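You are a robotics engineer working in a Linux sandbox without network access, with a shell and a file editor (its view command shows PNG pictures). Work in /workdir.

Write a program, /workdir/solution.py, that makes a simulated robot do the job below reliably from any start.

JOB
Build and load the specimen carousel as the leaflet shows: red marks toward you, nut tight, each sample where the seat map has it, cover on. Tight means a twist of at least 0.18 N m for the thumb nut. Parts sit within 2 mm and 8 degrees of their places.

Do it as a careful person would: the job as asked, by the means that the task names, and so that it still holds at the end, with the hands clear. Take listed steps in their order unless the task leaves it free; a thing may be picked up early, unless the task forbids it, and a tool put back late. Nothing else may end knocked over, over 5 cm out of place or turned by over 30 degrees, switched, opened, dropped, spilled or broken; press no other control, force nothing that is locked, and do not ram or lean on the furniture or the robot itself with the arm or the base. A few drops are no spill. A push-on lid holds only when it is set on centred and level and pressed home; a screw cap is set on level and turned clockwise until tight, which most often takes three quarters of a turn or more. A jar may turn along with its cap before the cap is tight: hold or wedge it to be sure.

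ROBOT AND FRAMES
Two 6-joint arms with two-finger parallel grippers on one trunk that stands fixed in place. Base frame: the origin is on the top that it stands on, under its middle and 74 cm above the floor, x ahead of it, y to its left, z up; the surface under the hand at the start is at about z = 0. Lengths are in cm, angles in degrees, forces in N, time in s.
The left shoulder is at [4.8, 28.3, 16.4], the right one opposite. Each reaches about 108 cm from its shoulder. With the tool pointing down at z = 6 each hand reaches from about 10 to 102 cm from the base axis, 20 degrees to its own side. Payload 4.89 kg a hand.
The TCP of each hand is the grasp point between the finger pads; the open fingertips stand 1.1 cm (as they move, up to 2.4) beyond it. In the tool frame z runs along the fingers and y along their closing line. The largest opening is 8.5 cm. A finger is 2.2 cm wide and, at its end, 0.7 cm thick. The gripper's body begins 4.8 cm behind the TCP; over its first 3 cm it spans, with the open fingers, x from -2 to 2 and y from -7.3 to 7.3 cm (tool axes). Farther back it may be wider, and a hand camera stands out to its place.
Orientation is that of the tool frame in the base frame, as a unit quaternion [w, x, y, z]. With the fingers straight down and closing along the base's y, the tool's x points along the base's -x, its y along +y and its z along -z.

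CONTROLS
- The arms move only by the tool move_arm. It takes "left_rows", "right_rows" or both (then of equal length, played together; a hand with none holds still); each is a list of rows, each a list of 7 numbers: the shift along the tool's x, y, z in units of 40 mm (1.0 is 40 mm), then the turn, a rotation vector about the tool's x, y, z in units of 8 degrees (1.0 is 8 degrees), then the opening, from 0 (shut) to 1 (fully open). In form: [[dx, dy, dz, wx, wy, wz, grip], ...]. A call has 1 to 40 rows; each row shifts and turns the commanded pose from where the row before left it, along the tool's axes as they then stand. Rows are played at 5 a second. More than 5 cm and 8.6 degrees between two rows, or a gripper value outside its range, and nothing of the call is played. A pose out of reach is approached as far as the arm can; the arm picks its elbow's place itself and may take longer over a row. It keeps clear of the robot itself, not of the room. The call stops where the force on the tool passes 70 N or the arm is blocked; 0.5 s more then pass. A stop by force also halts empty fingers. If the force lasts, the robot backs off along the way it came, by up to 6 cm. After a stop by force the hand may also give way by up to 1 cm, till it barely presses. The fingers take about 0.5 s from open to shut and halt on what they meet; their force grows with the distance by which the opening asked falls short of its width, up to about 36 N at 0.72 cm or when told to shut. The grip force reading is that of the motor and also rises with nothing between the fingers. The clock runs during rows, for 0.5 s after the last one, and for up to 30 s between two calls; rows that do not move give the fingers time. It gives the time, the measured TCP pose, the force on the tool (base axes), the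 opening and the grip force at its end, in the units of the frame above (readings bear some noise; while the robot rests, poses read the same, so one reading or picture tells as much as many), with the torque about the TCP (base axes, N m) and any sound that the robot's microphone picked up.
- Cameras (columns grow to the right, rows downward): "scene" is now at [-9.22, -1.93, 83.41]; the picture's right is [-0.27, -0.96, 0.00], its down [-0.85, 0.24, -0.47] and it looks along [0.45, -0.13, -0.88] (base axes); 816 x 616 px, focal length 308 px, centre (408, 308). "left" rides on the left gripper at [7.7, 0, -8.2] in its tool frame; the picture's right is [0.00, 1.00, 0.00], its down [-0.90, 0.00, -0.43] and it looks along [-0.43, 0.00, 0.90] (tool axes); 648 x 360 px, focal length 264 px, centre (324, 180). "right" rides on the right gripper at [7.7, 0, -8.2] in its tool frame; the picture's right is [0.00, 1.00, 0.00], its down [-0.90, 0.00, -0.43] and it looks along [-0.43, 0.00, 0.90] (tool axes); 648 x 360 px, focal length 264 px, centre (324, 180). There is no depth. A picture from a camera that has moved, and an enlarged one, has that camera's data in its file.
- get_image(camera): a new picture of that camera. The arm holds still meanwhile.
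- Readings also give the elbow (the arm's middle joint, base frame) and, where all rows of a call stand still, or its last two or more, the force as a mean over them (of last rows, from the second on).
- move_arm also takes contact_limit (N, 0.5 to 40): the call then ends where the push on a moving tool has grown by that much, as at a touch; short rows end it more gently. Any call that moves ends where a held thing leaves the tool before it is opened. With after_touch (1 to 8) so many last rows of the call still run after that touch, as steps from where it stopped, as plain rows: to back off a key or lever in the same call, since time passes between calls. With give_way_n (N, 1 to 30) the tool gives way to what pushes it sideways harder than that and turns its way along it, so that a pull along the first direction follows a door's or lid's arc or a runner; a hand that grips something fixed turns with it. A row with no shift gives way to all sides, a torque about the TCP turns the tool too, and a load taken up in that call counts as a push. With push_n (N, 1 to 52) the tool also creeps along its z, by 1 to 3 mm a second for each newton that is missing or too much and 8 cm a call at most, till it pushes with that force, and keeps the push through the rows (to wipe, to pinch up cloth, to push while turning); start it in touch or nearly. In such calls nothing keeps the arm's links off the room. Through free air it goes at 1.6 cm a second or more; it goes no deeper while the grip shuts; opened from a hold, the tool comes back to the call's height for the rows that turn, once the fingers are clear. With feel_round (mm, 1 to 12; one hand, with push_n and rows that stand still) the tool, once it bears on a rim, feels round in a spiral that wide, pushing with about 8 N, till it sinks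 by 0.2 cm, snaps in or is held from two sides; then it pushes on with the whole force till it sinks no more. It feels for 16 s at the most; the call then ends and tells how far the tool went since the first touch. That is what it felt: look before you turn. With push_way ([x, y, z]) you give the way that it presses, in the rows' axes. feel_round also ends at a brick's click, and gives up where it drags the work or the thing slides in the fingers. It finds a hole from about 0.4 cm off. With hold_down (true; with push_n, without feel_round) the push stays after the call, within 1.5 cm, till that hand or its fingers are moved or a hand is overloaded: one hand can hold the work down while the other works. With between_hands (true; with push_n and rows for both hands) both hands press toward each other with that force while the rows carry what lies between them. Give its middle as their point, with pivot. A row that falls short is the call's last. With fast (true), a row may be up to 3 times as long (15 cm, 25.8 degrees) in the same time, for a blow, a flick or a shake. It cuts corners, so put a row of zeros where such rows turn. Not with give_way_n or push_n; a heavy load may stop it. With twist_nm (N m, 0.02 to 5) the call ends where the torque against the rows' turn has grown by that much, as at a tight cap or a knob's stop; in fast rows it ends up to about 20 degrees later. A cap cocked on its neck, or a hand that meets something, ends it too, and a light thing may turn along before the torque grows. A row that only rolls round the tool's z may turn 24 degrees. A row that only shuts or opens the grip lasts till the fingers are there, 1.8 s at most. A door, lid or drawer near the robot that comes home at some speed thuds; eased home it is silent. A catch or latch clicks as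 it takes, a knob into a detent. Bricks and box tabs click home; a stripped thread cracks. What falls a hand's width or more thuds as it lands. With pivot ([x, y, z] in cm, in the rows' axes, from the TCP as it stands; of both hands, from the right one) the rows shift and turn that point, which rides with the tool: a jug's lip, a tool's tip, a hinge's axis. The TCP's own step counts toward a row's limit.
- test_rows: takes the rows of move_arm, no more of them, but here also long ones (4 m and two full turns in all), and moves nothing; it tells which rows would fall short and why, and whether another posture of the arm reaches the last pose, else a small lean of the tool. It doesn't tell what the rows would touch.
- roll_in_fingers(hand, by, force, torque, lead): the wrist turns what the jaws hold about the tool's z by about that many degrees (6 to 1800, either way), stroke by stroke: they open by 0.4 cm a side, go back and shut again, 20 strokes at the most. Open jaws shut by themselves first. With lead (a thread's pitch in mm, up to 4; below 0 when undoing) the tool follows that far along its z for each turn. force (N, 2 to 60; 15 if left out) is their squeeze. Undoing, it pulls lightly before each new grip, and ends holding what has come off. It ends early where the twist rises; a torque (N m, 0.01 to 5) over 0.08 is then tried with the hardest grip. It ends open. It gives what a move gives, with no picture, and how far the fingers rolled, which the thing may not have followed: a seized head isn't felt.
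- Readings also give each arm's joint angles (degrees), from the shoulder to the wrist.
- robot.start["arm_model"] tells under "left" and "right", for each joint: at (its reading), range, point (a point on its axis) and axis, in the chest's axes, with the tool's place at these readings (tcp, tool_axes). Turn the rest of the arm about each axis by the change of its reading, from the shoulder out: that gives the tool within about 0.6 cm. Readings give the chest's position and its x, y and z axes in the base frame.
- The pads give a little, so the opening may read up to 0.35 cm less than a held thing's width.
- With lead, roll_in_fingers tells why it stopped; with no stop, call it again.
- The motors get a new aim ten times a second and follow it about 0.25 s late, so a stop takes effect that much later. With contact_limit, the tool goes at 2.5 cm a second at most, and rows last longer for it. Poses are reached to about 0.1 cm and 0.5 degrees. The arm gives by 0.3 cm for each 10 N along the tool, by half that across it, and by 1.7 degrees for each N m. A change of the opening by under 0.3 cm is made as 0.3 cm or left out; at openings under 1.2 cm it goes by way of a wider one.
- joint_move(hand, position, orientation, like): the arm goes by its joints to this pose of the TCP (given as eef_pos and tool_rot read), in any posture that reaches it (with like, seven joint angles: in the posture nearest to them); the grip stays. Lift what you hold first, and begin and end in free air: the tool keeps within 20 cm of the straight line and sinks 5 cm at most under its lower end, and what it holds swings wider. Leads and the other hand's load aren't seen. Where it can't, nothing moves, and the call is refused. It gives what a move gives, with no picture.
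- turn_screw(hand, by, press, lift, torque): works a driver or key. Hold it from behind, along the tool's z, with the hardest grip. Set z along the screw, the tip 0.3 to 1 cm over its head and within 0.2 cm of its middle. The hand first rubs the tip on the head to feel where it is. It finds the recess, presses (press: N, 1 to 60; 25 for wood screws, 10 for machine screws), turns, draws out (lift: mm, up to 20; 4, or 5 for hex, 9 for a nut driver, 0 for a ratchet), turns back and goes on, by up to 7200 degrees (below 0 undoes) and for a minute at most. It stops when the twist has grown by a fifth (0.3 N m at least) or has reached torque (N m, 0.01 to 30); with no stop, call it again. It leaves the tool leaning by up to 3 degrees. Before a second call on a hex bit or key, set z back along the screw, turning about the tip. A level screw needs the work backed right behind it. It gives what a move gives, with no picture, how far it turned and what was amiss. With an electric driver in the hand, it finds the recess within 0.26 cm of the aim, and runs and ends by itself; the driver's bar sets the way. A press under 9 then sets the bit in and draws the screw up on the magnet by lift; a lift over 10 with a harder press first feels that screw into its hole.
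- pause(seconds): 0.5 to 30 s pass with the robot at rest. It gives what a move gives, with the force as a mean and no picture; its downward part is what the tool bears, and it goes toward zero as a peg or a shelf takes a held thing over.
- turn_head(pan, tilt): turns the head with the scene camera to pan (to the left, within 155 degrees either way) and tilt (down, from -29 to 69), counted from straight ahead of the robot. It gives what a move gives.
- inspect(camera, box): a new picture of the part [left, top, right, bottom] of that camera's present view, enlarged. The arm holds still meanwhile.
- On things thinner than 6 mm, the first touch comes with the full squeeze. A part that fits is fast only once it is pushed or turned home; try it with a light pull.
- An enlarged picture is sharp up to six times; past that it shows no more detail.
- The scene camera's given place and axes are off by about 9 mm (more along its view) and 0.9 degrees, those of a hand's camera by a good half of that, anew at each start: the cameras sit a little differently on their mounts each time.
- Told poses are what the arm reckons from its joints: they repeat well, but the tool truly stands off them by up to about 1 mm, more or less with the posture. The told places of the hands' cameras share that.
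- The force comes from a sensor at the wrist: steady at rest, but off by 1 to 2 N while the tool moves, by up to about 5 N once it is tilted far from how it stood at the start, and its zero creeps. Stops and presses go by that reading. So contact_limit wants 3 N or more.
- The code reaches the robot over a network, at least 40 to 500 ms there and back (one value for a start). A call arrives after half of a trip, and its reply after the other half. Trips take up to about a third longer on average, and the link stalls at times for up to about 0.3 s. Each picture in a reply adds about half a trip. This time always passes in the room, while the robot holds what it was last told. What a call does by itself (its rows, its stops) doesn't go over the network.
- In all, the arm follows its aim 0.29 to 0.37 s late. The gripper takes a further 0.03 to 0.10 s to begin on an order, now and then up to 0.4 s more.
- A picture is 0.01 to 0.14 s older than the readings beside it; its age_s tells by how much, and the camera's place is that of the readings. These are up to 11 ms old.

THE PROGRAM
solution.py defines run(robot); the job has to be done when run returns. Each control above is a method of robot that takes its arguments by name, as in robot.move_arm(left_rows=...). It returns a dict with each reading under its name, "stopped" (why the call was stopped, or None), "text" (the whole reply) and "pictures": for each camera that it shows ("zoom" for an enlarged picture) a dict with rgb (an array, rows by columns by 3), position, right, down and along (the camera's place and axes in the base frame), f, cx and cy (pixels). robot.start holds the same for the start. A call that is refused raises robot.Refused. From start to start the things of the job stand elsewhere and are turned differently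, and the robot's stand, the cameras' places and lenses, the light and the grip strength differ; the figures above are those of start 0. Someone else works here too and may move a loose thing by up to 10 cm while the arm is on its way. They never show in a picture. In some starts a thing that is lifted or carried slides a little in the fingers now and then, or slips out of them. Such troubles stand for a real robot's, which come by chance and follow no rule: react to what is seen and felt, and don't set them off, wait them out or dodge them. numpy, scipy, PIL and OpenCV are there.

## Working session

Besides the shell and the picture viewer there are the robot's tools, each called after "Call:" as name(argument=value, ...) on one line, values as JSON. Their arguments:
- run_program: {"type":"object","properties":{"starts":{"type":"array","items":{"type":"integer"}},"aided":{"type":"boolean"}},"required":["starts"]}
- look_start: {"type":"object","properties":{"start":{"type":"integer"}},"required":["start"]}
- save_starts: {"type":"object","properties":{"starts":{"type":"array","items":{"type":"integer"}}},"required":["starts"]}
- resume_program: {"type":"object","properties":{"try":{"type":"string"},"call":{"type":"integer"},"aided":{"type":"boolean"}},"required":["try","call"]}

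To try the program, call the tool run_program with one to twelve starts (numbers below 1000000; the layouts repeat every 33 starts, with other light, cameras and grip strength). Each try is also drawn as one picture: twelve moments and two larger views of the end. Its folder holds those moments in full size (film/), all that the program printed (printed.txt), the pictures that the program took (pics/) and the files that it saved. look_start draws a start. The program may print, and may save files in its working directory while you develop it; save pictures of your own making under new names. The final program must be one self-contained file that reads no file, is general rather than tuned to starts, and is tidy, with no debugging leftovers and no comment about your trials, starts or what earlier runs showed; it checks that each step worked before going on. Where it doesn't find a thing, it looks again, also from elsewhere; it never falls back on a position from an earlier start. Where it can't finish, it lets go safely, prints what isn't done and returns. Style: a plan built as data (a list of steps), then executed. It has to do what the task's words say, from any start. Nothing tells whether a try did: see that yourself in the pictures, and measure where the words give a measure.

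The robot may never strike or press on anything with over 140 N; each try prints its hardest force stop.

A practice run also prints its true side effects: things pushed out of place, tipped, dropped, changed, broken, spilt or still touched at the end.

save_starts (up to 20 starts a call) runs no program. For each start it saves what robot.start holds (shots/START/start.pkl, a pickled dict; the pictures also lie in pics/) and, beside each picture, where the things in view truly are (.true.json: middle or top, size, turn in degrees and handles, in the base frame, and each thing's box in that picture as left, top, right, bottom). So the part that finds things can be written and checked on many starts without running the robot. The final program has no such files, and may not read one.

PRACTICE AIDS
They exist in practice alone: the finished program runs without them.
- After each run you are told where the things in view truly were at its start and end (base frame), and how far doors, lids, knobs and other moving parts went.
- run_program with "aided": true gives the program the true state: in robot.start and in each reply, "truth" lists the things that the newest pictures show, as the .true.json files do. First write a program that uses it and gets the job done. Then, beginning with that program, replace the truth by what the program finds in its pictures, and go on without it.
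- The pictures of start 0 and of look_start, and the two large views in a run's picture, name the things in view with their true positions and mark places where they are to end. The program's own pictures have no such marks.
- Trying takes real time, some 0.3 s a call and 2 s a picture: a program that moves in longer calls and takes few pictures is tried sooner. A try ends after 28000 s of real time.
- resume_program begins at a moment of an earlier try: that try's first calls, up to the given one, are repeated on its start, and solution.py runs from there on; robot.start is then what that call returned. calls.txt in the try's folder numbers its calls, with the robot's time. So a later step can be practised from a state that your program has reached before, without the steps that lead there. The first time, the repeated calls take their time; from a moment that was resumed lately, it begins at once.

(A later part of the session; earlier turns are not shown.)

View /tmp/m0.png

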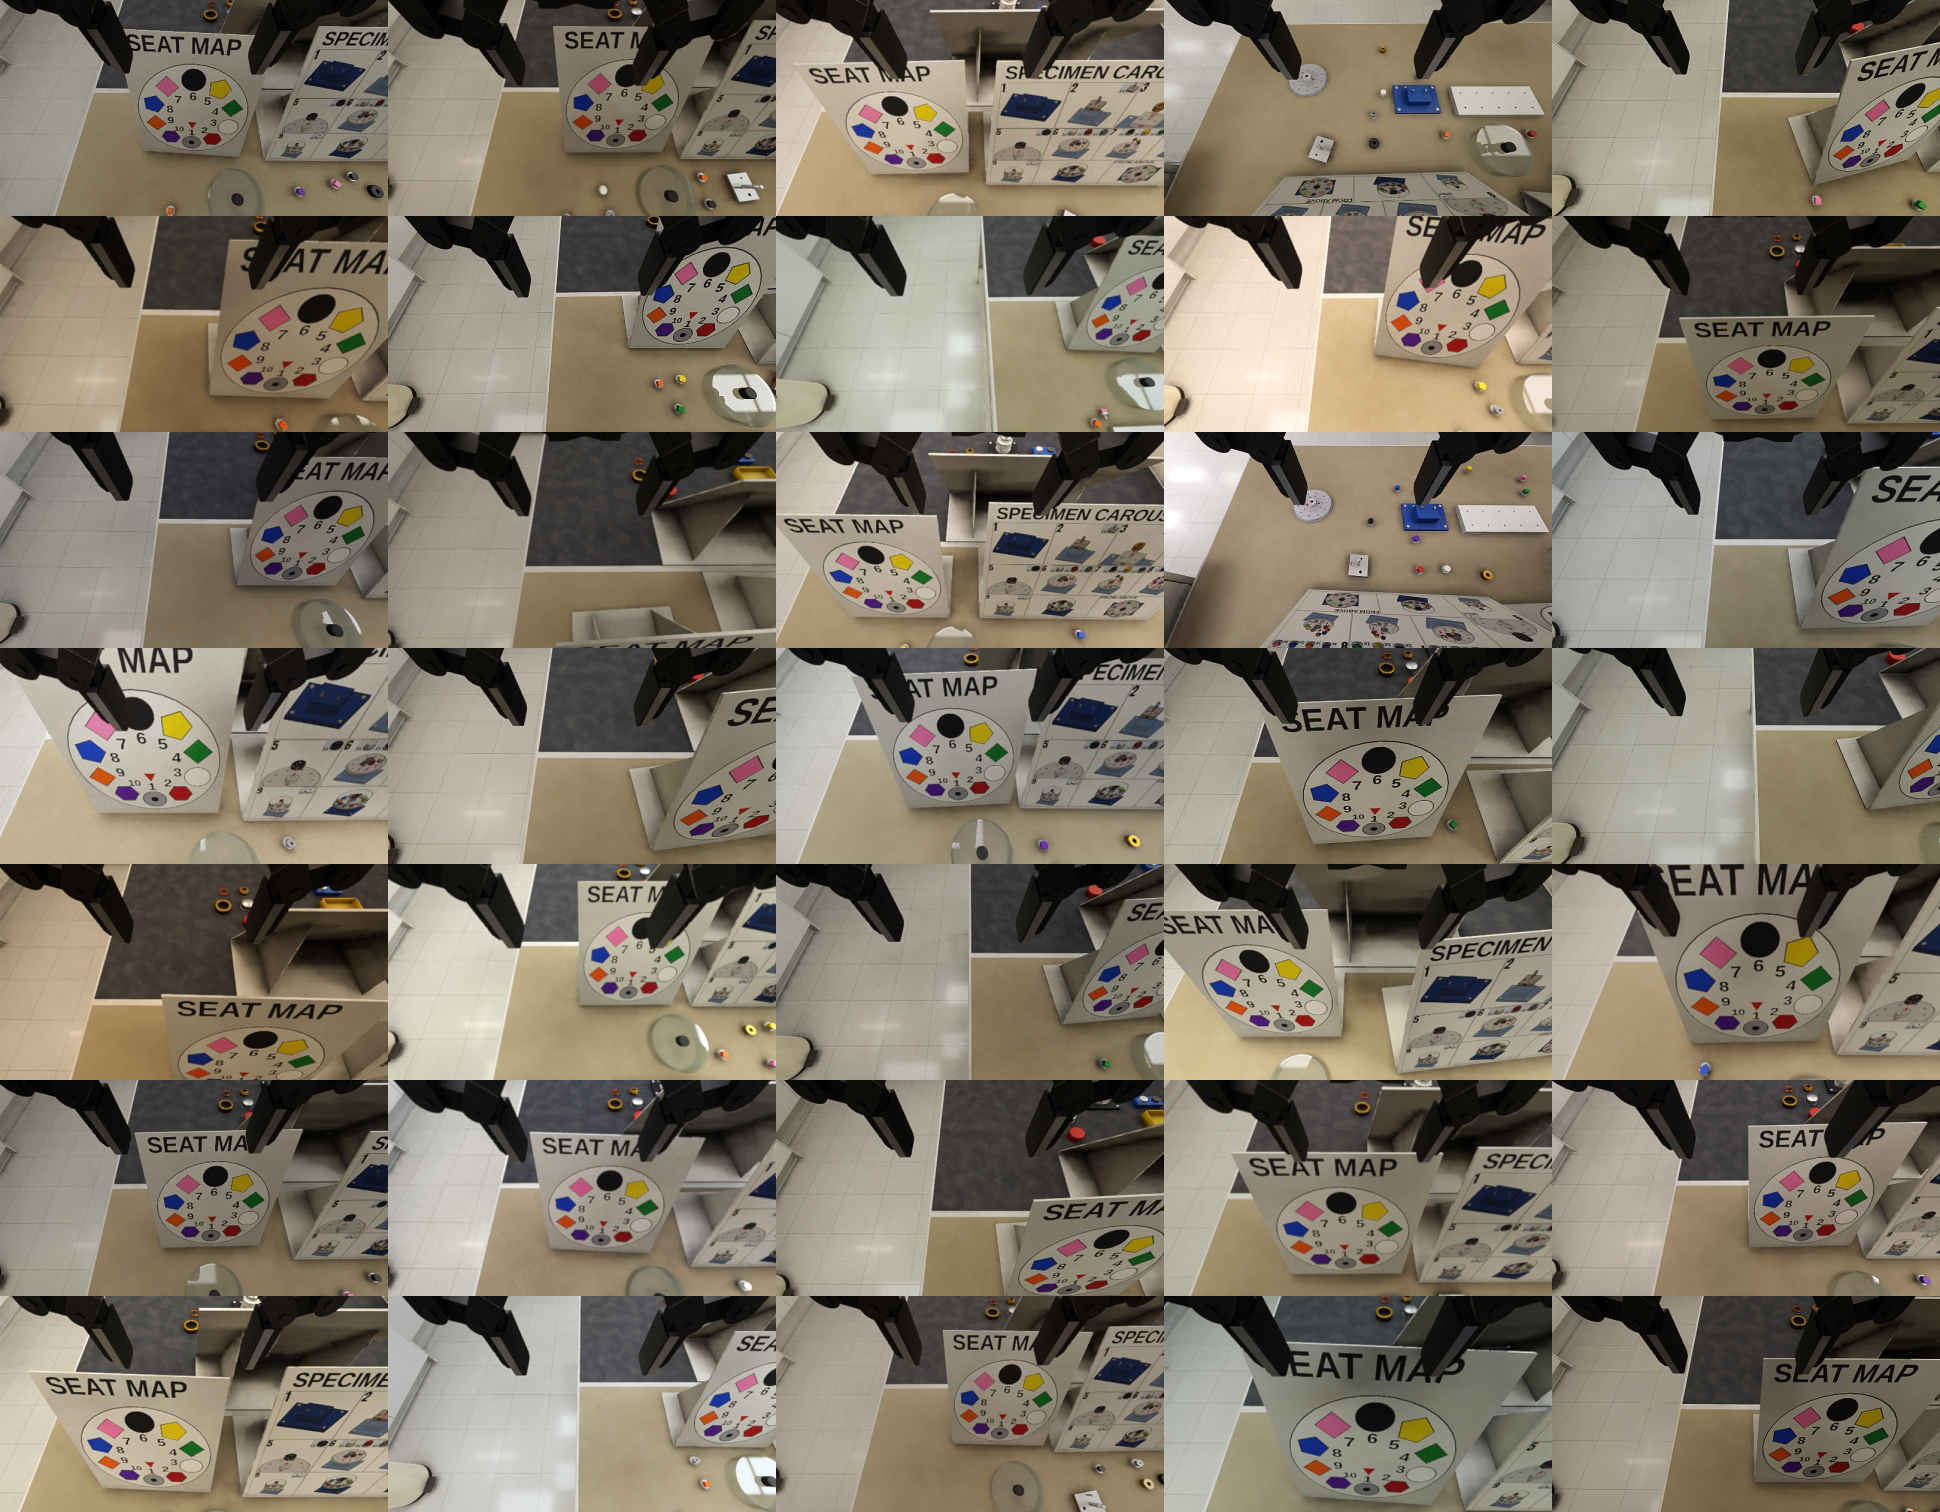

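```bash
cd /workdir; python3 -c "
import pickle,json,numpy as np
for s in range(40):
    T={}
    for c in ['scene','left','right']:
        for t in json.load(open(f'shots/{s}/pics/000_{c}.true.json'))['things']: T[t['name']]=t
    print(s,' | '.join(f\"{n[:7]} {t['centre'][0]:.0f},{t['centre'][1]:.0f} y{t['yaw']:.0f}\" for n,t in T.items() if n in('stage shuttle','stub turret','dust cover','seat map','leaflet')))
    for n,t in T.items():
        if t['tilt'] or (t['foot_top_z'][0]>0.05): print('      ',n,t['centre'],t['tilt'],t['foot_top_z'],t['yaw'])
"
python3 -c "
import cv2,numpy as np
ims=[cv2.imread(f'/workdir/shots/{s}/pics/000_scene.png') for s in (13,36,20,11)]
cv2.imwrite(f'/tmp/m0.png',np.vstack([np.hstack(ims[:2]),np.hstack(ims[2:])]))
"
```

```text
0 stage s 31,-24 y84 | stub tu 27,-40 y-11 | dust co 40,15 y-87 | seat ma 57,24 y-93
1 stage s 42,-11 y6 | stub tu 26,-39 y14 | dust co 40,8 y-90 | leaflet 57,-20 y-90
       sulphur sample [26.5, 9.5, 1.9] 0 [0.9, 2.9] 177.0
2 stage s 40,-17 y-118 | stub tu 30,-37 y-5 | dust co 40,8 y-90 | seat ma 58,18 y-89
       fluorite sample [23.6, -5.2, 2.0] 0 [1.0, 3.1] -66.0
3 stage s 60,30 y164 | stub tu 82,36 y-12 | dust co 60,-12 y90 | leaflet 45,16 y92
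4 stage s 15,6 y-92 | stub tu 32,-26 y154 | dust co 39,4 y161 | leaflet 79,6 y90 | seat ma 56,33 y-76
       beam current cup [24.2, 18.0, 1.9] 0 [0.9, 2.9] -4.0
5 stage s 18,-18 y-95 | stub tu 24,-35 y-113 | dust co 40,8 y-88 | leaflet 57,-20 y-90
6 stage s 41,5 y137 | stub tu 34,-37 y167 | dust co 40,18 y-92 | leaflet 56,-12 y-89 | seat ma 58,28 y-91
       beam current cup [27.1, 8.7, 0.9] 102 [-0.6, 2.4] -167.0
7 stage s 18,-1 y-91 | stub tu 21,-21 y-113 | dust co 41,19 y95 | seat ma 58,21 y-93 | leaflet 56,-15 y-91
       sulphur sample [28.3, -8.8, 2.0] 0 [1.0, 3.1] -161.0
       rhodonite sample [34.4, 29.2, 0.9] 112 [-0.7, 2.6] 65.0
8 stage s 10,-9 y-54 | stub tu 33,-39 y40 | dust co 40,6 y0 | leaflet 58,-14 y-90 | seat ma 57,28 y-98
       alumina sample [22.9, -9.2, 2.0] 0 [1.0, 3.1] 148.0
9 stage s 29,-18 y43 | stub tu 27,-38 y98 | dust co 40,12 y-85 | seat ma 57,26 y-89
       beam current cup [23.0, 4.7, 1.0] 180 [0.0, 2.1] -78.0
10 stage s 15,-18 y64 | stub tu 29,-33 y-10 | dust co 40,16 y162 | leaflet 79,-4 y90 | seat ma 57,22 y-90
       graphite sample [19.9, -0.5, 0.8] 41 [-0.7, 2.3] -168.0
11 stage s 30,-27 y-127 | stub tu 9,-22 y-75 | dust co 40,2 y1 | leaflet 57,-20 y-90
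       azurite sample [29.2, -9.8, 2.0] 0 [1.0, 3.1] -56.0
       fluorite sample [18.3, 3.4, 1.0] 180 [0.0, 2.1] 76.0
12 stage s 23,-26 y22 | stub tu 33,-45 y-30 | dust co 40,8 y-90 | seat ma 56,21 y-90
       garnet sample [25.2, -4.6, 2.0] 0 [1.0, 3.1] 15.0
13 stage s 60,24 y-4 | stub tu 79,38 y-171 | dust co 60,-30 y-87 | leaflet 44,15 y88
14 stage s 34,-5 y72 | stub tu 6,-27 y-173 | dust co 36,16 y91 | seat ma 53,20 y-89 | leaflet 74,-10 y90
       carnelian sample [21.6, -5.1, 2.0] 0 [1.0, 3.1] -47.0
15 stage s 32,-8 y40 | stub tu 17,-24 y-95 | dust co 40,22 y-90 | seat ma 58,34 y-90
16 stage s 13,-12 y-167 | stub tu 13,-26 y-119 | dust co 35,36 y5 | leaflet 52,-13 y-89
       alumina sample [27.6, -9.9, 1.0] 103 [-0.2, 2.1] -42.0
17 stage s 38,-22 y-57 | dust co 40,21 y-173 | seat ma 57,26 y-87 | leaflet 79,0 y90
       beam current cup [26.1, 4.6, 2.0] 0 [1.0, 3.1] 71.0
18 stage s 40,6 y-105 | stub tu 31,-26 y-72 | dust co 39,24 y179 | seat ma 58,20 y-87
       carnelian sample [19.6, 16.2, 0.9] 112 [-0.7, 2.6] -70.0
19 stage s 12,-13 y-151 | stub tu 24,-31 y67 | dust co 40,20 y0 | leaflet 79,-4 y90 | seat ma 58,22 y-83
20 stage s 17,-24 y-116 | stub tu 24,-37 y179 | dust co 36,14 y-89 | leaflet 52,-18 y-88
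       garnet sample [4.6, 8.2, 0.8] 43 [-0.7, 2.4] 94.0
       alumina sample [32.3, -19.5, 0.8] 41 [-0.8, 2.5] -60.0
21 stage s 13,-1 y3 | stub tu 21,-28 y-154 | dust co 39,18 y-94 | leaflet 57,-10 y-90 | seat ma 56,29 y-90
22 stage s 11,-4 y22 | stub tu 39,-5 y96 | dust co 40,12 y-90 | leaflet 79,-4 y90 | seat ma 57,21 y-85
       carnelian sample [27.6, 3.0, 0.9] 111 [-0.7, 2.6] -171.0
       fluorite sample [21.2, -10.0, 2.0] 0 [1.0, 3.1] 167.0
23 stage s 23,-18 y164 | stub tu 21,-39 y-180 | dust co 41,17 y99 | seat ma 59,22 y-90 | leaflet 55,-22 y-84
       sulphur sample [33.8, 16.8, 0.8] 41 [-0.8, 2.5] 120.0
       azurite sample [21.1, -2.0, 2.0] 0 [1.0, 3.1] 40.0
       carnelian sample [21.9, 2.7, 0.8] 41 [-0.8, 2.5] 27.0
24 stage s 42,-17 y43 | stub tu 14,-20 y-19 | dust co 39,12 y-91 | seat ma 58,21 y-89 | leaflet 57,-14 y-90
       beam current cup [24.1, -0.3, 2.0] 0 [1.0, 3.1] -117.0
       fluorite sample [35.0, -6.8, 0.9] 104 [-0.6, 2.5] -159.0
25 stage s 12,-8 y-179 | stub tu 30,-35 y101 | dust co 36,22 y-180 | leaflet 74,-10 y90
26 stage s 33,-17 y-1 | dust co 41,10 y94 | leaflet 56,-21 y-90 | seat ma 58,21 y-93
       carnelian sample [21.3, -4.7, 2.0] 0 [1.0, 3.1] -93.0
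       fluorite sample [18.4, 8.9, 1.0] 180 [0.0, 2.1] 97.0
27 stage s 36,-23 y97 | stub tu 24,-37 y-113 | dust co 40,12 y-90 | leaflet 57,-14 y-90
28 stage s 38,-5 y-90 | stub tu 31,-32 y-179 | dust co 35,8 y-90 | leaflet 52,-20 y-90
       sulphur sample [22.7, 21.2, 1.9] 0 [0.9, 2.9] 158.0
29 stage s 16,-22 y35 | stub tu 25,-43 y-65 | dust co 34,6 y-92 | leaflet 52,-20 y-90
       graphite sample [22.0, -20.7, 0.9] 102 [-0.4, 2.2] 148.0
30 stage s 23,-22 y165 | stub tu 23,-40 y13 | dust co 35,8 y-90 | seat ma 52,20 y-92
       sulphur sample [25.2, 22.0, 1.9] 0 [0.9, 2.9] -38.0
       graphite sample [21.1, -15.5, 2.0] 0 [1.0, 3.1] -39.0
31 stage s 37,-1 y29 | stub tu 22,-24 y91 | dust co 40,12 y-90 | seat ma 56,17 y-91 | leaflet 54,-18 y-89
       rhodonite sample [16.6, -9.0, 0.9] 112 [-0.7, 2.6] -150.0
       azurite sample [29.0, -5.8, 2.0] 0 [1.0, 3.1] 71.0
32 stage s 36,-0 y-80 | stub tu 27,-33 y-154 | dust co 39,17 y-6 | leaflet 57,-16 y-89
       rhodonite sample [20.4, 10.0, 1.9] 0 [0.9, 2.9] -25.0
33 stage s 31,-24 y84 | dust co 40,15 y-87 | seat ma 57,24 y-93 | leaflet 57,-14 y-90
34 stage s 42,-11 y6 | stub tu 26,-39 y14 | dust co 40,8 y-90 | leaflet 79,-10 y90 | seat ma 58,18 y-90
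       sulphur sample [26.5, 9.5, 1.9] 0 [0.9, 2.9] 177.0
35 stage s 40,-17 y-118 | stub tu 30,-37 y-5 | dust co 40,8 y-90 | seat ma 58,18 y-89 | leaflet 57,-20 y-90
       fluorite sample [23.6, -5.2, 2.0] 0 [1.0, 3.1] -66.0
36 stage s 60,30 y164 | stub tu 82,36 y-12 | dust co 60,-12 y90 | seat ma 42,-27 y88
37 stub tu 32,-26 y154 | dust co 39,4 y161 | seat ma 56,33 y-76 | leaflet 57,-4 y-90
       beam current cup [24.2, 18.0, 1.9] 0 [0.9, 2.9] -4.0
38 stage s 18,-18 y-95 | stub tu 24,-35 y-113 | dust co 40,8 y-88 | leaflet 57,-20 y-90
39 stage s 41,5 y137 | stub tu 34,-37 y167 | dust co 40,18 y-92 | leaflet 56,-12 y-89 | seat ma 58,28 y-91
       beam current cup [27.1, 8.7, 0.9] 102 [-0.6, 2.4] -167.0
```

View /tmp/m0.png

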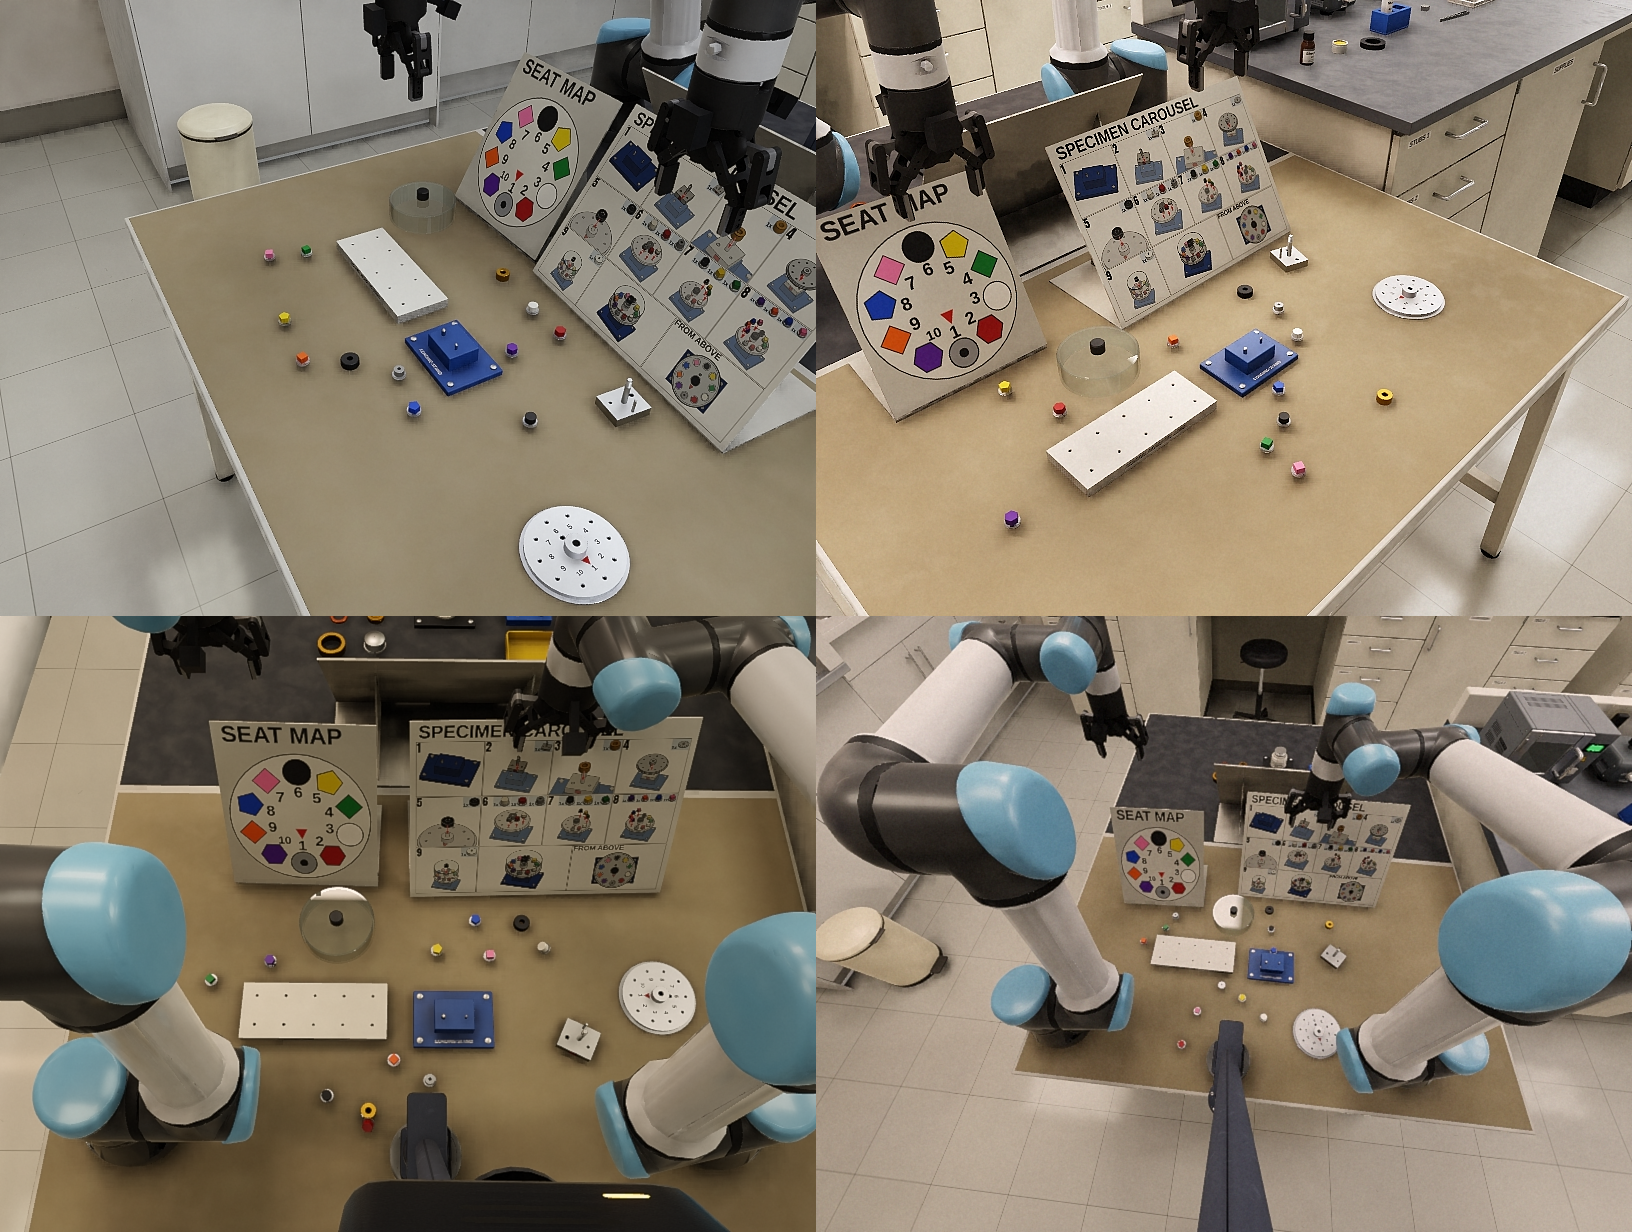

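```bash
mkdir -p /workdir/dev; cd /workdir; cat > dev/xlib.py <<'EOF'
import numpy as np, cv2, json, pickle
from scipy.spatial.transform import Rotation as Rot
def qR(q): return Rot.from_quat([q[1],q[2],q[3],q[0]]).as_matrix()
def Rq(R):
    q=Rot.from_matrix(R).as_quat(); return [q[3],q[0],q[1],q[2]]
def Rz(a): return Rot.from_euler('z',a,degrees=True).as_matrix()
def Ry(a): return Rot.from_euler('y',a,degrees=True).as_matrix()
def Rx(a): return Rot.from_euler('x',a,degrees=True).as_matrix()
DOWN=np.diag([-1.,1,-1])
def down(yaw=0,pitch=0): return Rz(yaw)@Ry(-pitch)@DOWN
CAM=np.array([7.7,0,-8.2])
class X:
    def __init__(s,robot):
        s.r=robot; s.last=robot.start; s.g={h:min(1,robot.start[h+'_width']/8.5) for h in('left','right')}; s.n=0
    def pose(s,h): return np.array(s.last[h+'_eef_pos'],float),qR(s.last[h+'_tool_rot'])
    def rows(s,h,p1,R1,step=4.0,ang=8.0,g=None):
        p0,R0=s.pose(h); R1=R0 if R1 is None else R1; p1=np.array(p1,float)
        w=Rot.from_matrix(R0.T@R1).as_rotvec()
        n=int(max(1,np.ceil(np.linalg.norm(p1-p0)/step),np.ceil(np.degrees(np.linalg.norm(w))/ang)))
        rows=[]
        for i in range(n):
            R=R0@Rot.from_rotvec(w*i/n).as_matrix()
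            rows.append([float(v) for v in list(R.T@(p1-p0)/n/4)+list(np.degrees(w)/n/8)+[s.g[h]]])
        return rows
    def go(s,h,p1,R1=None,step=4.0,ang=8.0,g=None,**k):
        if g is not None: s.g[h]=g
        rows=s.rows(h,p1,R1,step,ang)
        for i in range(0,len(rows),40):
            s.last=s.r.move_arm(**{h+'_rows':rows[i:i+40]},**k)
        p,R=s.pose(h)
        print('go',h,np.round(p1,2),'->',p,'stop',s.last['stopped'],'F',s.last[h+'_wrist_force'],'w',s.last[h+'_width'],'t',s.last['time_s'],s.last[h+'_joint angles'])
        return s.last
    def grip(s,h,g):
        s.g[h]=g; s.last=s.r.move_arm(**{h+'_rows':[[0,0,0,0,0,0,g]]}); print('grip',s.last[h+'_width'],s.last[h+'_finger_force'])
    def save(s,pic,name):
        cv2.imwrite(name+'.png',pic['rgb'][...,::-1]); json.dump({k:np.asarray(v).tolist() for k,v in pic.items() if k!='rgb'},open(name+'.json','w'))
    def img(s,h,name=None):
        r=s.r.get_image(camera=h); p=r['pictures'][h]
        if name: s.save(p,name)
        s.pic=p
        return p
    def zoom(s,h,box,name=None):
        r=s.r.inspect(camera=h,box=[int(round(b)) for b in box]); p=r['pictures']['zoom']
        if name: s.save(p,name)
        return p
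    def zoomat(s,h,P,size,name=None):
        p,R=s.pose(h); c=p+R@CAM
        A=R@np.array([[0,1,0],[-.9022,0,-.4312],[-.4312,0,.9022]]).T
        v=A.T@(np.array(P)-c); u=np.array([324,180])+264.4*v[:2]/v[2]; r=264.4*size/2/v[2]
        return s.zoom(h,[max(0,u[0]-r),max(0,u[1]-r),min(648,u[0]+r),min(360,u[1]+r)],name)
    def look(s,h,P,dist,yaw=0,pitch=0):
        R=down(yaw,pitch); al=R@np.array([-.4312,0,.9022]); c=np.array(P)-al*dist
        return s.go(h,c-R@CAM,R)
def proj(pic,P):
    v=(np.asarray(P,float)-pic['position'])@np.array([pic['right'],pic['down'],pic['along']]).T
    return np.array([pic['cx'],pic['cy']])+pic['f']*v[...,:2]/v[...,2:]
EOF
cat > solution.py <<'EOF'
import sys,os; sys.path.insert(0,'/workdir/dev')
from xlib import *
def run(robot):
    print(os.getcwd(), [a for a in dir(robot) if not a.startswith('_')])
    x=X(robot)
    r=x.go('right',[34,-14,33],down(0,0))
    print(r['text']); print(r.keys(), r['pictures'].keys())
    x.go('right',[34,-14,30],down(0,15))
    p=x.img('right','leaf')
    for i,(u,v) in enumerate([(u,v) for v in (40,150) for u in (130,260,390)]):
        z=x.zoom('right',[u,v,u+140,v+120],f'leaf{i}')
    print({k:(v if k!='rgb' else v.shape) for k,v in z.items()})
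    x.go('right',[30,-14,30],down(0,0))
    x.look('right',[30.9,-24,2],20); x.zoomat('right',[30.9,-24,2.5],9,'shuttle')
    x.look('right',[27.2,-39.8,1],20); x.zoomat('right',[27.2,-39.8,1],14,'turret')
    x.look('right',[25,-6,2],22); x.zoomat('right',[25,-5,2],16,'stand')
    x.zoomat('right',[23.5,-14.8,.6],5,'sleeve')
    x.zoomat('right',[33.9,-5.8,1],4,'azurite')
    x.look('right',[41,-14,1],20); x.zoomat('right',[41.1,-18,.6],5,'nut'); x.zoomat('right',[43,-11,1],8,'two')
    x.go('left',[36,18,30],down(0,0))
    x.look('left',[39.6,15.2,2],22); x.zoomat('left',[39.6,15.2,2.5],15,'cover')
EOF
```

```text
(no output)
```

Call:
run_program(starts=[0], aided=true)

```text
start 0: the program crashed; ended at 10 s after 16 calls; force stops 0; side effects: none; picture: runs/004_start0/film.png
truly, at the start (base frame, cm): stage shuttle middle [30.9, -24.0, 2.8], turned 84.0 degrees; height sleeve middle [23.5, -14.8, 0.6], turned -154.0 degrees; stub turret middle [27.2, -39.8, 1.0], turned -11.0 degrees; beam current cup middle [18.6, 30.8, 1.0], turned 172.0 degrees; garnet sample middle [9.1, 8.6, 1.0], turned 59.0 degrees; alumina sample middle [16.6, -4.1, 1.0], turned 29.0 degrees; malachite sample middle [9.1, 24.8, 1.0], turned 47.0 degrees; sulphur sample middle [15.6, 18.6, 1.0], turned 151.0 degrees; graphite sample middle [44.1, -13.4, 1.0], turned -17.0 degrees; rhodonite sample middle [42.5, -8.8, 1.0], turned -91.0 degrees; azurite sample middle [33.9, -5.8, 1.0], turned -110.0 degrees; carnelian sample middle [37.0, 29.2, 1.0], turned -49.0 degrees; fluorite sample middle [40.9, 0.0, 1.0], turned 97.0 degrees; dust cover middle [39.6, 15.2, 2.7], turned -87.0 degrees; thumb nut middle [41.1, -18.0, 0.6], turned 47.0 degrees; seat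 map middle [57.4, 24.4, 12.8], turned -93.0 degrees
truly, at the end (base frame, cm): stage shuttle middle [30.9, -24.0, 2.8], turned 84.0 degrees; height sleeve middle [23.5, -14.8, 0.6], turned -154.0 degrees; stub turret middle [27.2, -39.8, 1.0], turned -11.0 degrees; beam current cup middle [18.6, 30.8, 1.0], turned 172.0 degrees; garnet sample middle [9.1, 8.6, 1.0], turned 59.0 degrees; alumina sample middle [16.6, -4.1, 1.0], turned 29.0 degrees; malachite sample middle [9.1, 24.8, 1.0], turned 47.0 degrees; sulphur sample middle [15.6, 18.6, 1.0], turned 151.0 degrees; graphite sample middle [44.1, -13.4, 1.0], turned -17.0 degrees; rhodonite sample middle [42.5, -8.8, 1.0], turned -91.0 degrees; azurite sample middle [33.9, -5.8, 1.0], turned -110.0 degrees; carnelian sample middle [37.0, 29.2, 1.0], turned -49.0 degrees; fluorite sample middle [40.9, 0.0, 1.0], turned 97.0 degrees; dust cover middle [39.6, 15.2, 2.7], turned -87.0 degrees; thumb nut middle [41.1, -18.0, 0.6], turned 47.0 degrees; seat map middle [57.4, 24.4, 12.8], turned -93.0 degrees
pan, tilt: [-15.9, 61.9]
dict_keys(['stopped', 'text', 'time_s', 'left_eef_pos', 'left_tool_rot', 'left_wrist_force', 'left_ft_torque', 'left_width', 'left_finger_force', 'left_joint angles', 'left_elbow', 'right_eef_pos', 'right_tool_rot', 'right_wrist_force', 'right_ft_torque', 'right_width', 'right_finger_force', 'right_joint angles', 'right_elbow', "right joints allow a turn about the tool's z of", 'chest position', 'chest axes', 'head pan, tilt', 'truth', 'pictures']) dict_keys([])
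go right [ 34 -14  30] -> [ 34.08 -13.96  29.99] stop None F [0.2, 0.4, 0.7] w 8.53 t 3.0 [30.0, -21.6, 0.0, 118.5, 109.6, 97.4, 29.2]
{'position': array([ 24.47, -13.9 ,  35.98]), 'right': array([ 1.e-04,  1.e+00, -4.e-04]), 'down': array([7.631e-01, 2.000e-04, 6.463e-01]), 'along': array([ 6.463e-01, -3.000e-04, -7.631e-01]), 'f': 793.1, 'cx': -84.0, 'cy': 90.0, 'age_s': 0.031, 'rgb': (360, 648, 3)}
go right [ 30 -14  30] -> [ 29.93 -14.01  30.02] stop None F [0.1, -0.4, -0.3] w 8.53 t 4.8 [28.2, -20.7, 0.0, 113.7, 93.4, 90.1, 28.2]
go right [ 29.98 -24.    11.84] -> [ 29.92 -24.04  11.77] stop None F [0.4, 0.1, -0.1] w 8.53 t 6.6 [10.2, -23.9, 0.0, 143.2, 118.7, 89.9, 10.2]
go right [ 26.28 -39.8   10.84] -> [ 26.34 -39.75  10.85] stop None F [0.1, 0.9, 0.2] w 8.53 t 8.6 [-34.8, -51.0, 0.0, 152.9, 102.2, 89.8, -34.9]
go right [23.21 -6.   13.65] -> [ 26.19 -38.46  11.04] stop None F [0.1, -0.5, 0.5] w 8.53 t 9.6 [-31.1, -51.0, 0.0, 152.7, 101.9, 89.8, -31.2]
Traceback (most recent call last):
  File "solution.py", line 16, in run
    x.look('right',[25,-6,2],22); x.zoomat('right',[25,-5,2],16,'stand')
                                  ~~~~~~~~^^^^^^^^^^^^^^^^^^^^^^^^^^^^^^
  File "/workdir/dev/xlib.py", line 50, in zoomat
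    return s.zoom(h,[max(0,u[0]-r),max(0,u[1]-r),min(648,u[0]+r),min(360,u[1]+r)],name)
           ~~~~~~^^^^^^^^^^^^^^^^^^^^^^^^^^^^^^^^^^^^^^^^^^^^^^^^^^^^^^^^^^^^^^^^^^^^^^
  File "/workdir/dev/xlib.py", line 43, in zoom
    r=s.r.inspect(camera=h,box=[int(round(b)) for b in box]); p=r['pictures']['zoom']
Refused: 691 is not a number from 0 to 648
```

```bash
cd /workdir/runs/004_start0; ls . pics; cat printed.txt | head -60; cat calls.txt
```

```text
.:
calls.txt
film
film.png
leaf.json
leaf.png
leaf0.json
leaf0.png
leaf1.json
leaf1.png
leaf2.json
leaf2.png
leaf3.json
leaf3.png
leaf4.json
leaf4.png
leaf5.json
leaf5.png
pics
printed.txt
shuttle.json
shuttle.png
solution.py
turret.json
turret.png

pics:
000_left.json
000_left.png
000_right.json
000_right.png
000_scene.json
000_scene.png
003_right.json
003_right.png
004_zoom.json
004_zoom.png
005_zoom.json
005_zoom.png
006_zoom.json
006_zoom.png
007_zoom.json
007_zoom.png
008_zoom.json
008_zoom.png
009_zoom.json
009_zoom.png
013_zoom.json
013_zoom.png
015_zoom.json
015_zoom.png
/workdir/runs/004_start0 ['Refused', 'start']
go right [ 34 -14  33] -> [ 33.95 -14.06  32.96] stop None F [0.6, 0.2, 0.5] w 8.53 t 1.9 [25.2, -16.5, 0.0, 106.5, 90.2, 90.1, 25.2]
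time_s: 1.9
left_eef_pos: [50.43, 24.56, 33.97]
left_tool_rot: [0.0, 0.001, 1.0, -0.001]
left_wrist_force: [-0.2, 0.2, -0.3]
left_ft_torque: [-0.02, -0.03, 0.0]
left_width: 8.53
left_finger_force: 0.0
left_joint angles: [5.1, -4.6, 0.0, 95.5, 90.9, 89.9, 5.0]
left_elbow: [2.62, 41.61, 58.8]
right_eef_pos: [33.95, -14.06, 32.96]
right_tool_rot: [0.002, 0.0, 1.0, 0.0]
right_wrist_force: [0.6, 0.2, 0.5]
right_ft_torque: [-0.02, 0.09, -0.01]
right_width: 8.53
right_finger_force: 0.0
right_joint angles: [25.2, -16.5, 0.0, 106.5, 90.2, 90.1, 25.2]
right_elbow: [-5.2, -46.5, 57.21]
right joints allow a turn about the tool's z of: [150.0, -200.0]
chest position: [0.01, 0.0, 16.38]
chest axes: [[1.0, -0.0001, 0.0], [0.0001, 1.0, 0.0], [0.0, 0.0, 1.0]]
head pan, tilt: [-15.9, 61.9]
dict_keys(['stopped', 'text', 'time_s', 'left_eef_pos', 'left_tool_rot', 'left_wrist_force', 'left_ft_torque', 'left_width', 'left_finger_force', 'left_joint angles', 'left_elbow', 'right_eef_pos', 'right_tool_rot', 'right_wrist_force', 'right_ft_torque', 'right_width', 'right_finger_force', 'right_joint angles', 'right_elbow', "right joints allow a turn about the tool's z of", 'chest position', 'chest axes', 'head pan, tilt', 'truth', 'pictures']) dict_keys([])
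go right [ 34 -14  30] -> [ 34.08 -13.96  29.99] stop None F [0.2, 0.4, 0.7] w 8.53 t 3.0 [30.0, -21.6, 0.0, 118.5, 109.6, 97.4, 29.2]
{'position': array([ 24.47, -13.9 ,  35.98]), 'right': array([ 1.e-04,  1.e+00, -4.e-04]), 'down': array([7.631e-01, 2.000e-04, 6.463e-01]), 'along': array([ 6.463e-01, -3.000e-04, -7.631e-01]), 'f': 793.1, 'cx': -84.0, 'cy': 90.0, 'age_s': 0.031, 'rgb': (360, 648, 3)}
go right [ 30 -14  30] -> [ 29.93 -14.01  30.02] stop None F [0.1, -0.4, -0.3] w 8.53 t 4.8 [28.2, -20.7, 0.0, 113.7, 93.4, 90.1, 28.2]
go right [ 29.98 -24.    11.84] -> [ 29.92 -24.04  11.77] stop None F [0.4, 0.1, -0.1] w 8.53 t 6.6 [10.2, -23.9, 0.0, 143.2, 118.7, 89.9, 10.2]
go right [ 26.28 -39.8   10.84] -> [ 26.34 -39.75  10.85] stop None F [0.1, 0.9, 0.2] w 8.53 t 8.6 [-34.8, -51.0, 0.0, 152.9, 102.2, 89.8, -34.9]
go right [23.21 -6.   13.65] -> [ 26.19 -38.46  11.04] stop None F [0.1, -0.5, 0.5] w 8.53 t 9.6 [-31.1, -51.0, 0.0, 152.7, 101.9, 89.8, -31.2]
Traceback (most recent call last):
  File "solution.py", line 16, in run
    x.look('right',[25,-6,2],22); x.zoomat('right',[25,-5,2],16,'stand')
                                  ~~~~~~~~^^^^^^^^^^^^^^^^^^^^^^^^^^^^^^
  File "/workdir/dev/xlib.py", line 50, in zoomat
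    return s.zoom(h,[max(0,u[0]-r),max(0,u[1]-r),min(648,u[0]+r),min(360,u[1]+r)],name)
           ~~~~~~^^^^^^^^^^^^^^^^^^^^^^^^^^^^^^^^^^^^^^^^^^^^^^^^^^^^^^^^^^^^^^^^^^^^^^
  File "/workdir/dev/xlib.py", line 43, in zoom
    r=s.r.inspect(camera=h,box=[int(round(b)) for b in box]); p=r['pictures']['zoom']
Refused: 691 is not a number from 0 to 648
1 1.9 s move_arm
2 3.0 s move_arm
3 3.0 s get_image
4 3.1 s inspect
5 3.2 s inspect
6 3.3 s inspect
7 3.4 s inspect
8 3.5 s inspect
9 3.6 s inspect
10 4.8 s move_arm
11 6.6 s move_arm
12 6.7 s inspect
13 8.6 s move_arm
14 8.7 s inspect
15 9.6 s move_arm
```

View /workdir/runs/004_start0/film.png

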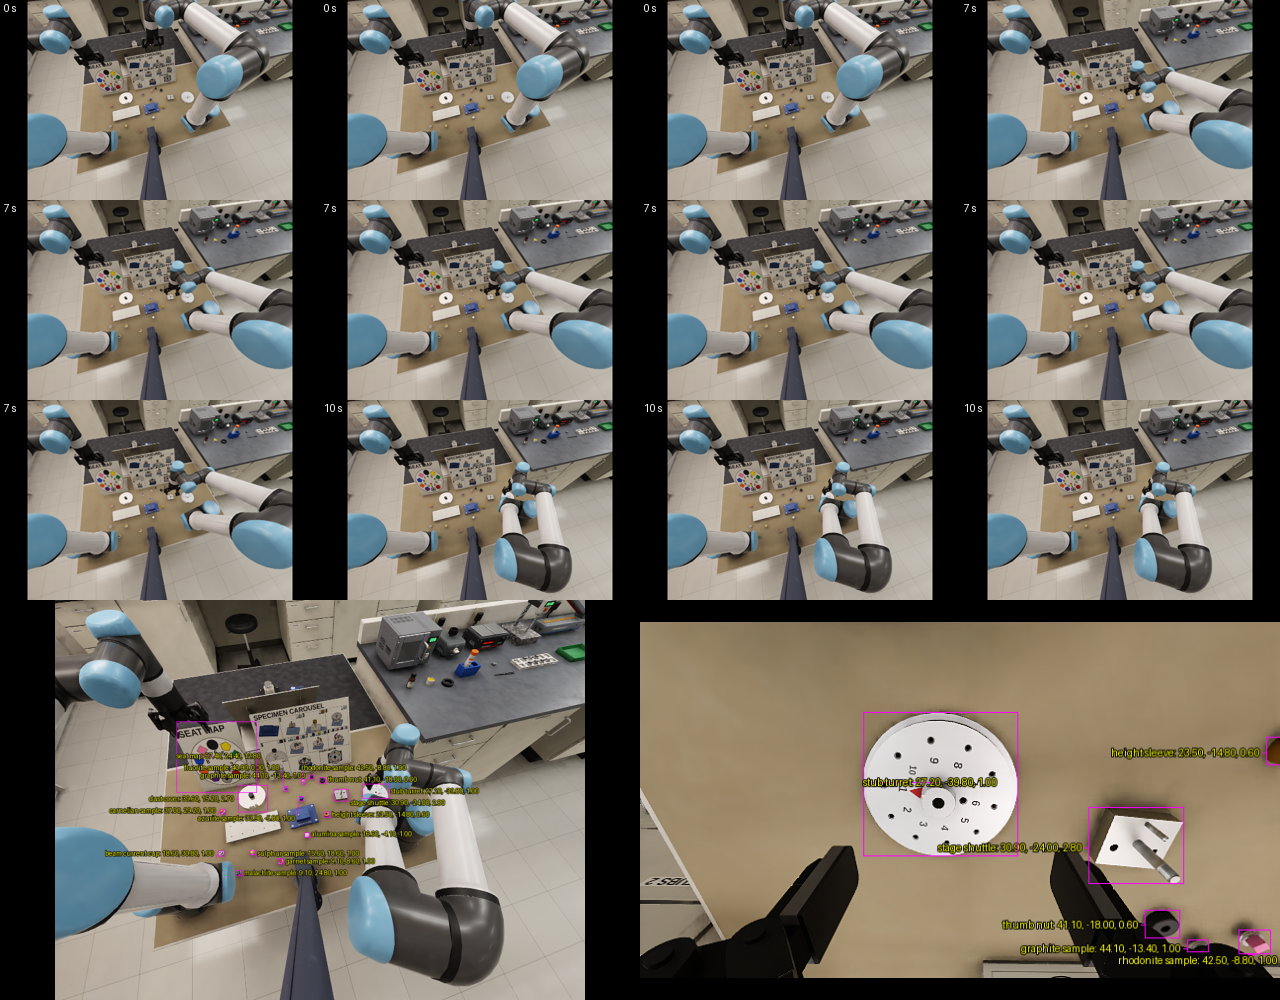

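```bash
cd /workdir/runs/004_start0; python3 -c "
import cv2,numpy as np
ims=[cv2.imread(f'leaf{i}.png')[::-1,::-1] for i in range(6)]
cv2.imwrite('/tmp/m0.png',np.vstack([np.hstack([ims[5],ims[4],ims[3]]),np.hstack([ims[2],ims[1],ims[0]]),np.hstack([cv2.imread('leaf.png')[::-1,::-1],cv2.imread('shuttle.png'),cv2.imread('turret.png')])]))
"; cat shuttle.json turret.json
```

```text
{"position": [22.21, -24.02, 20.06], "right": [-0.0013, 1.0, -0.0009], "down": [0.9066, 0.0015, 0.4219], "along": [0.4219, -0.0002, -0.9066], "f": 780.1, "cx": 322.5, "cy": 165.2, "age_s": 0.03}{"position": [18.56, -39.72, 19.01], "right": [-0.0023, 1.0, 0.0015], "down": [0.9005, 0.0014, 0.4349], "along": [0.4349, 0.0023, -0.9005], "f": 514.4, "cx": 325.9, "cy": 182.9, "age_s": 0.043}
```

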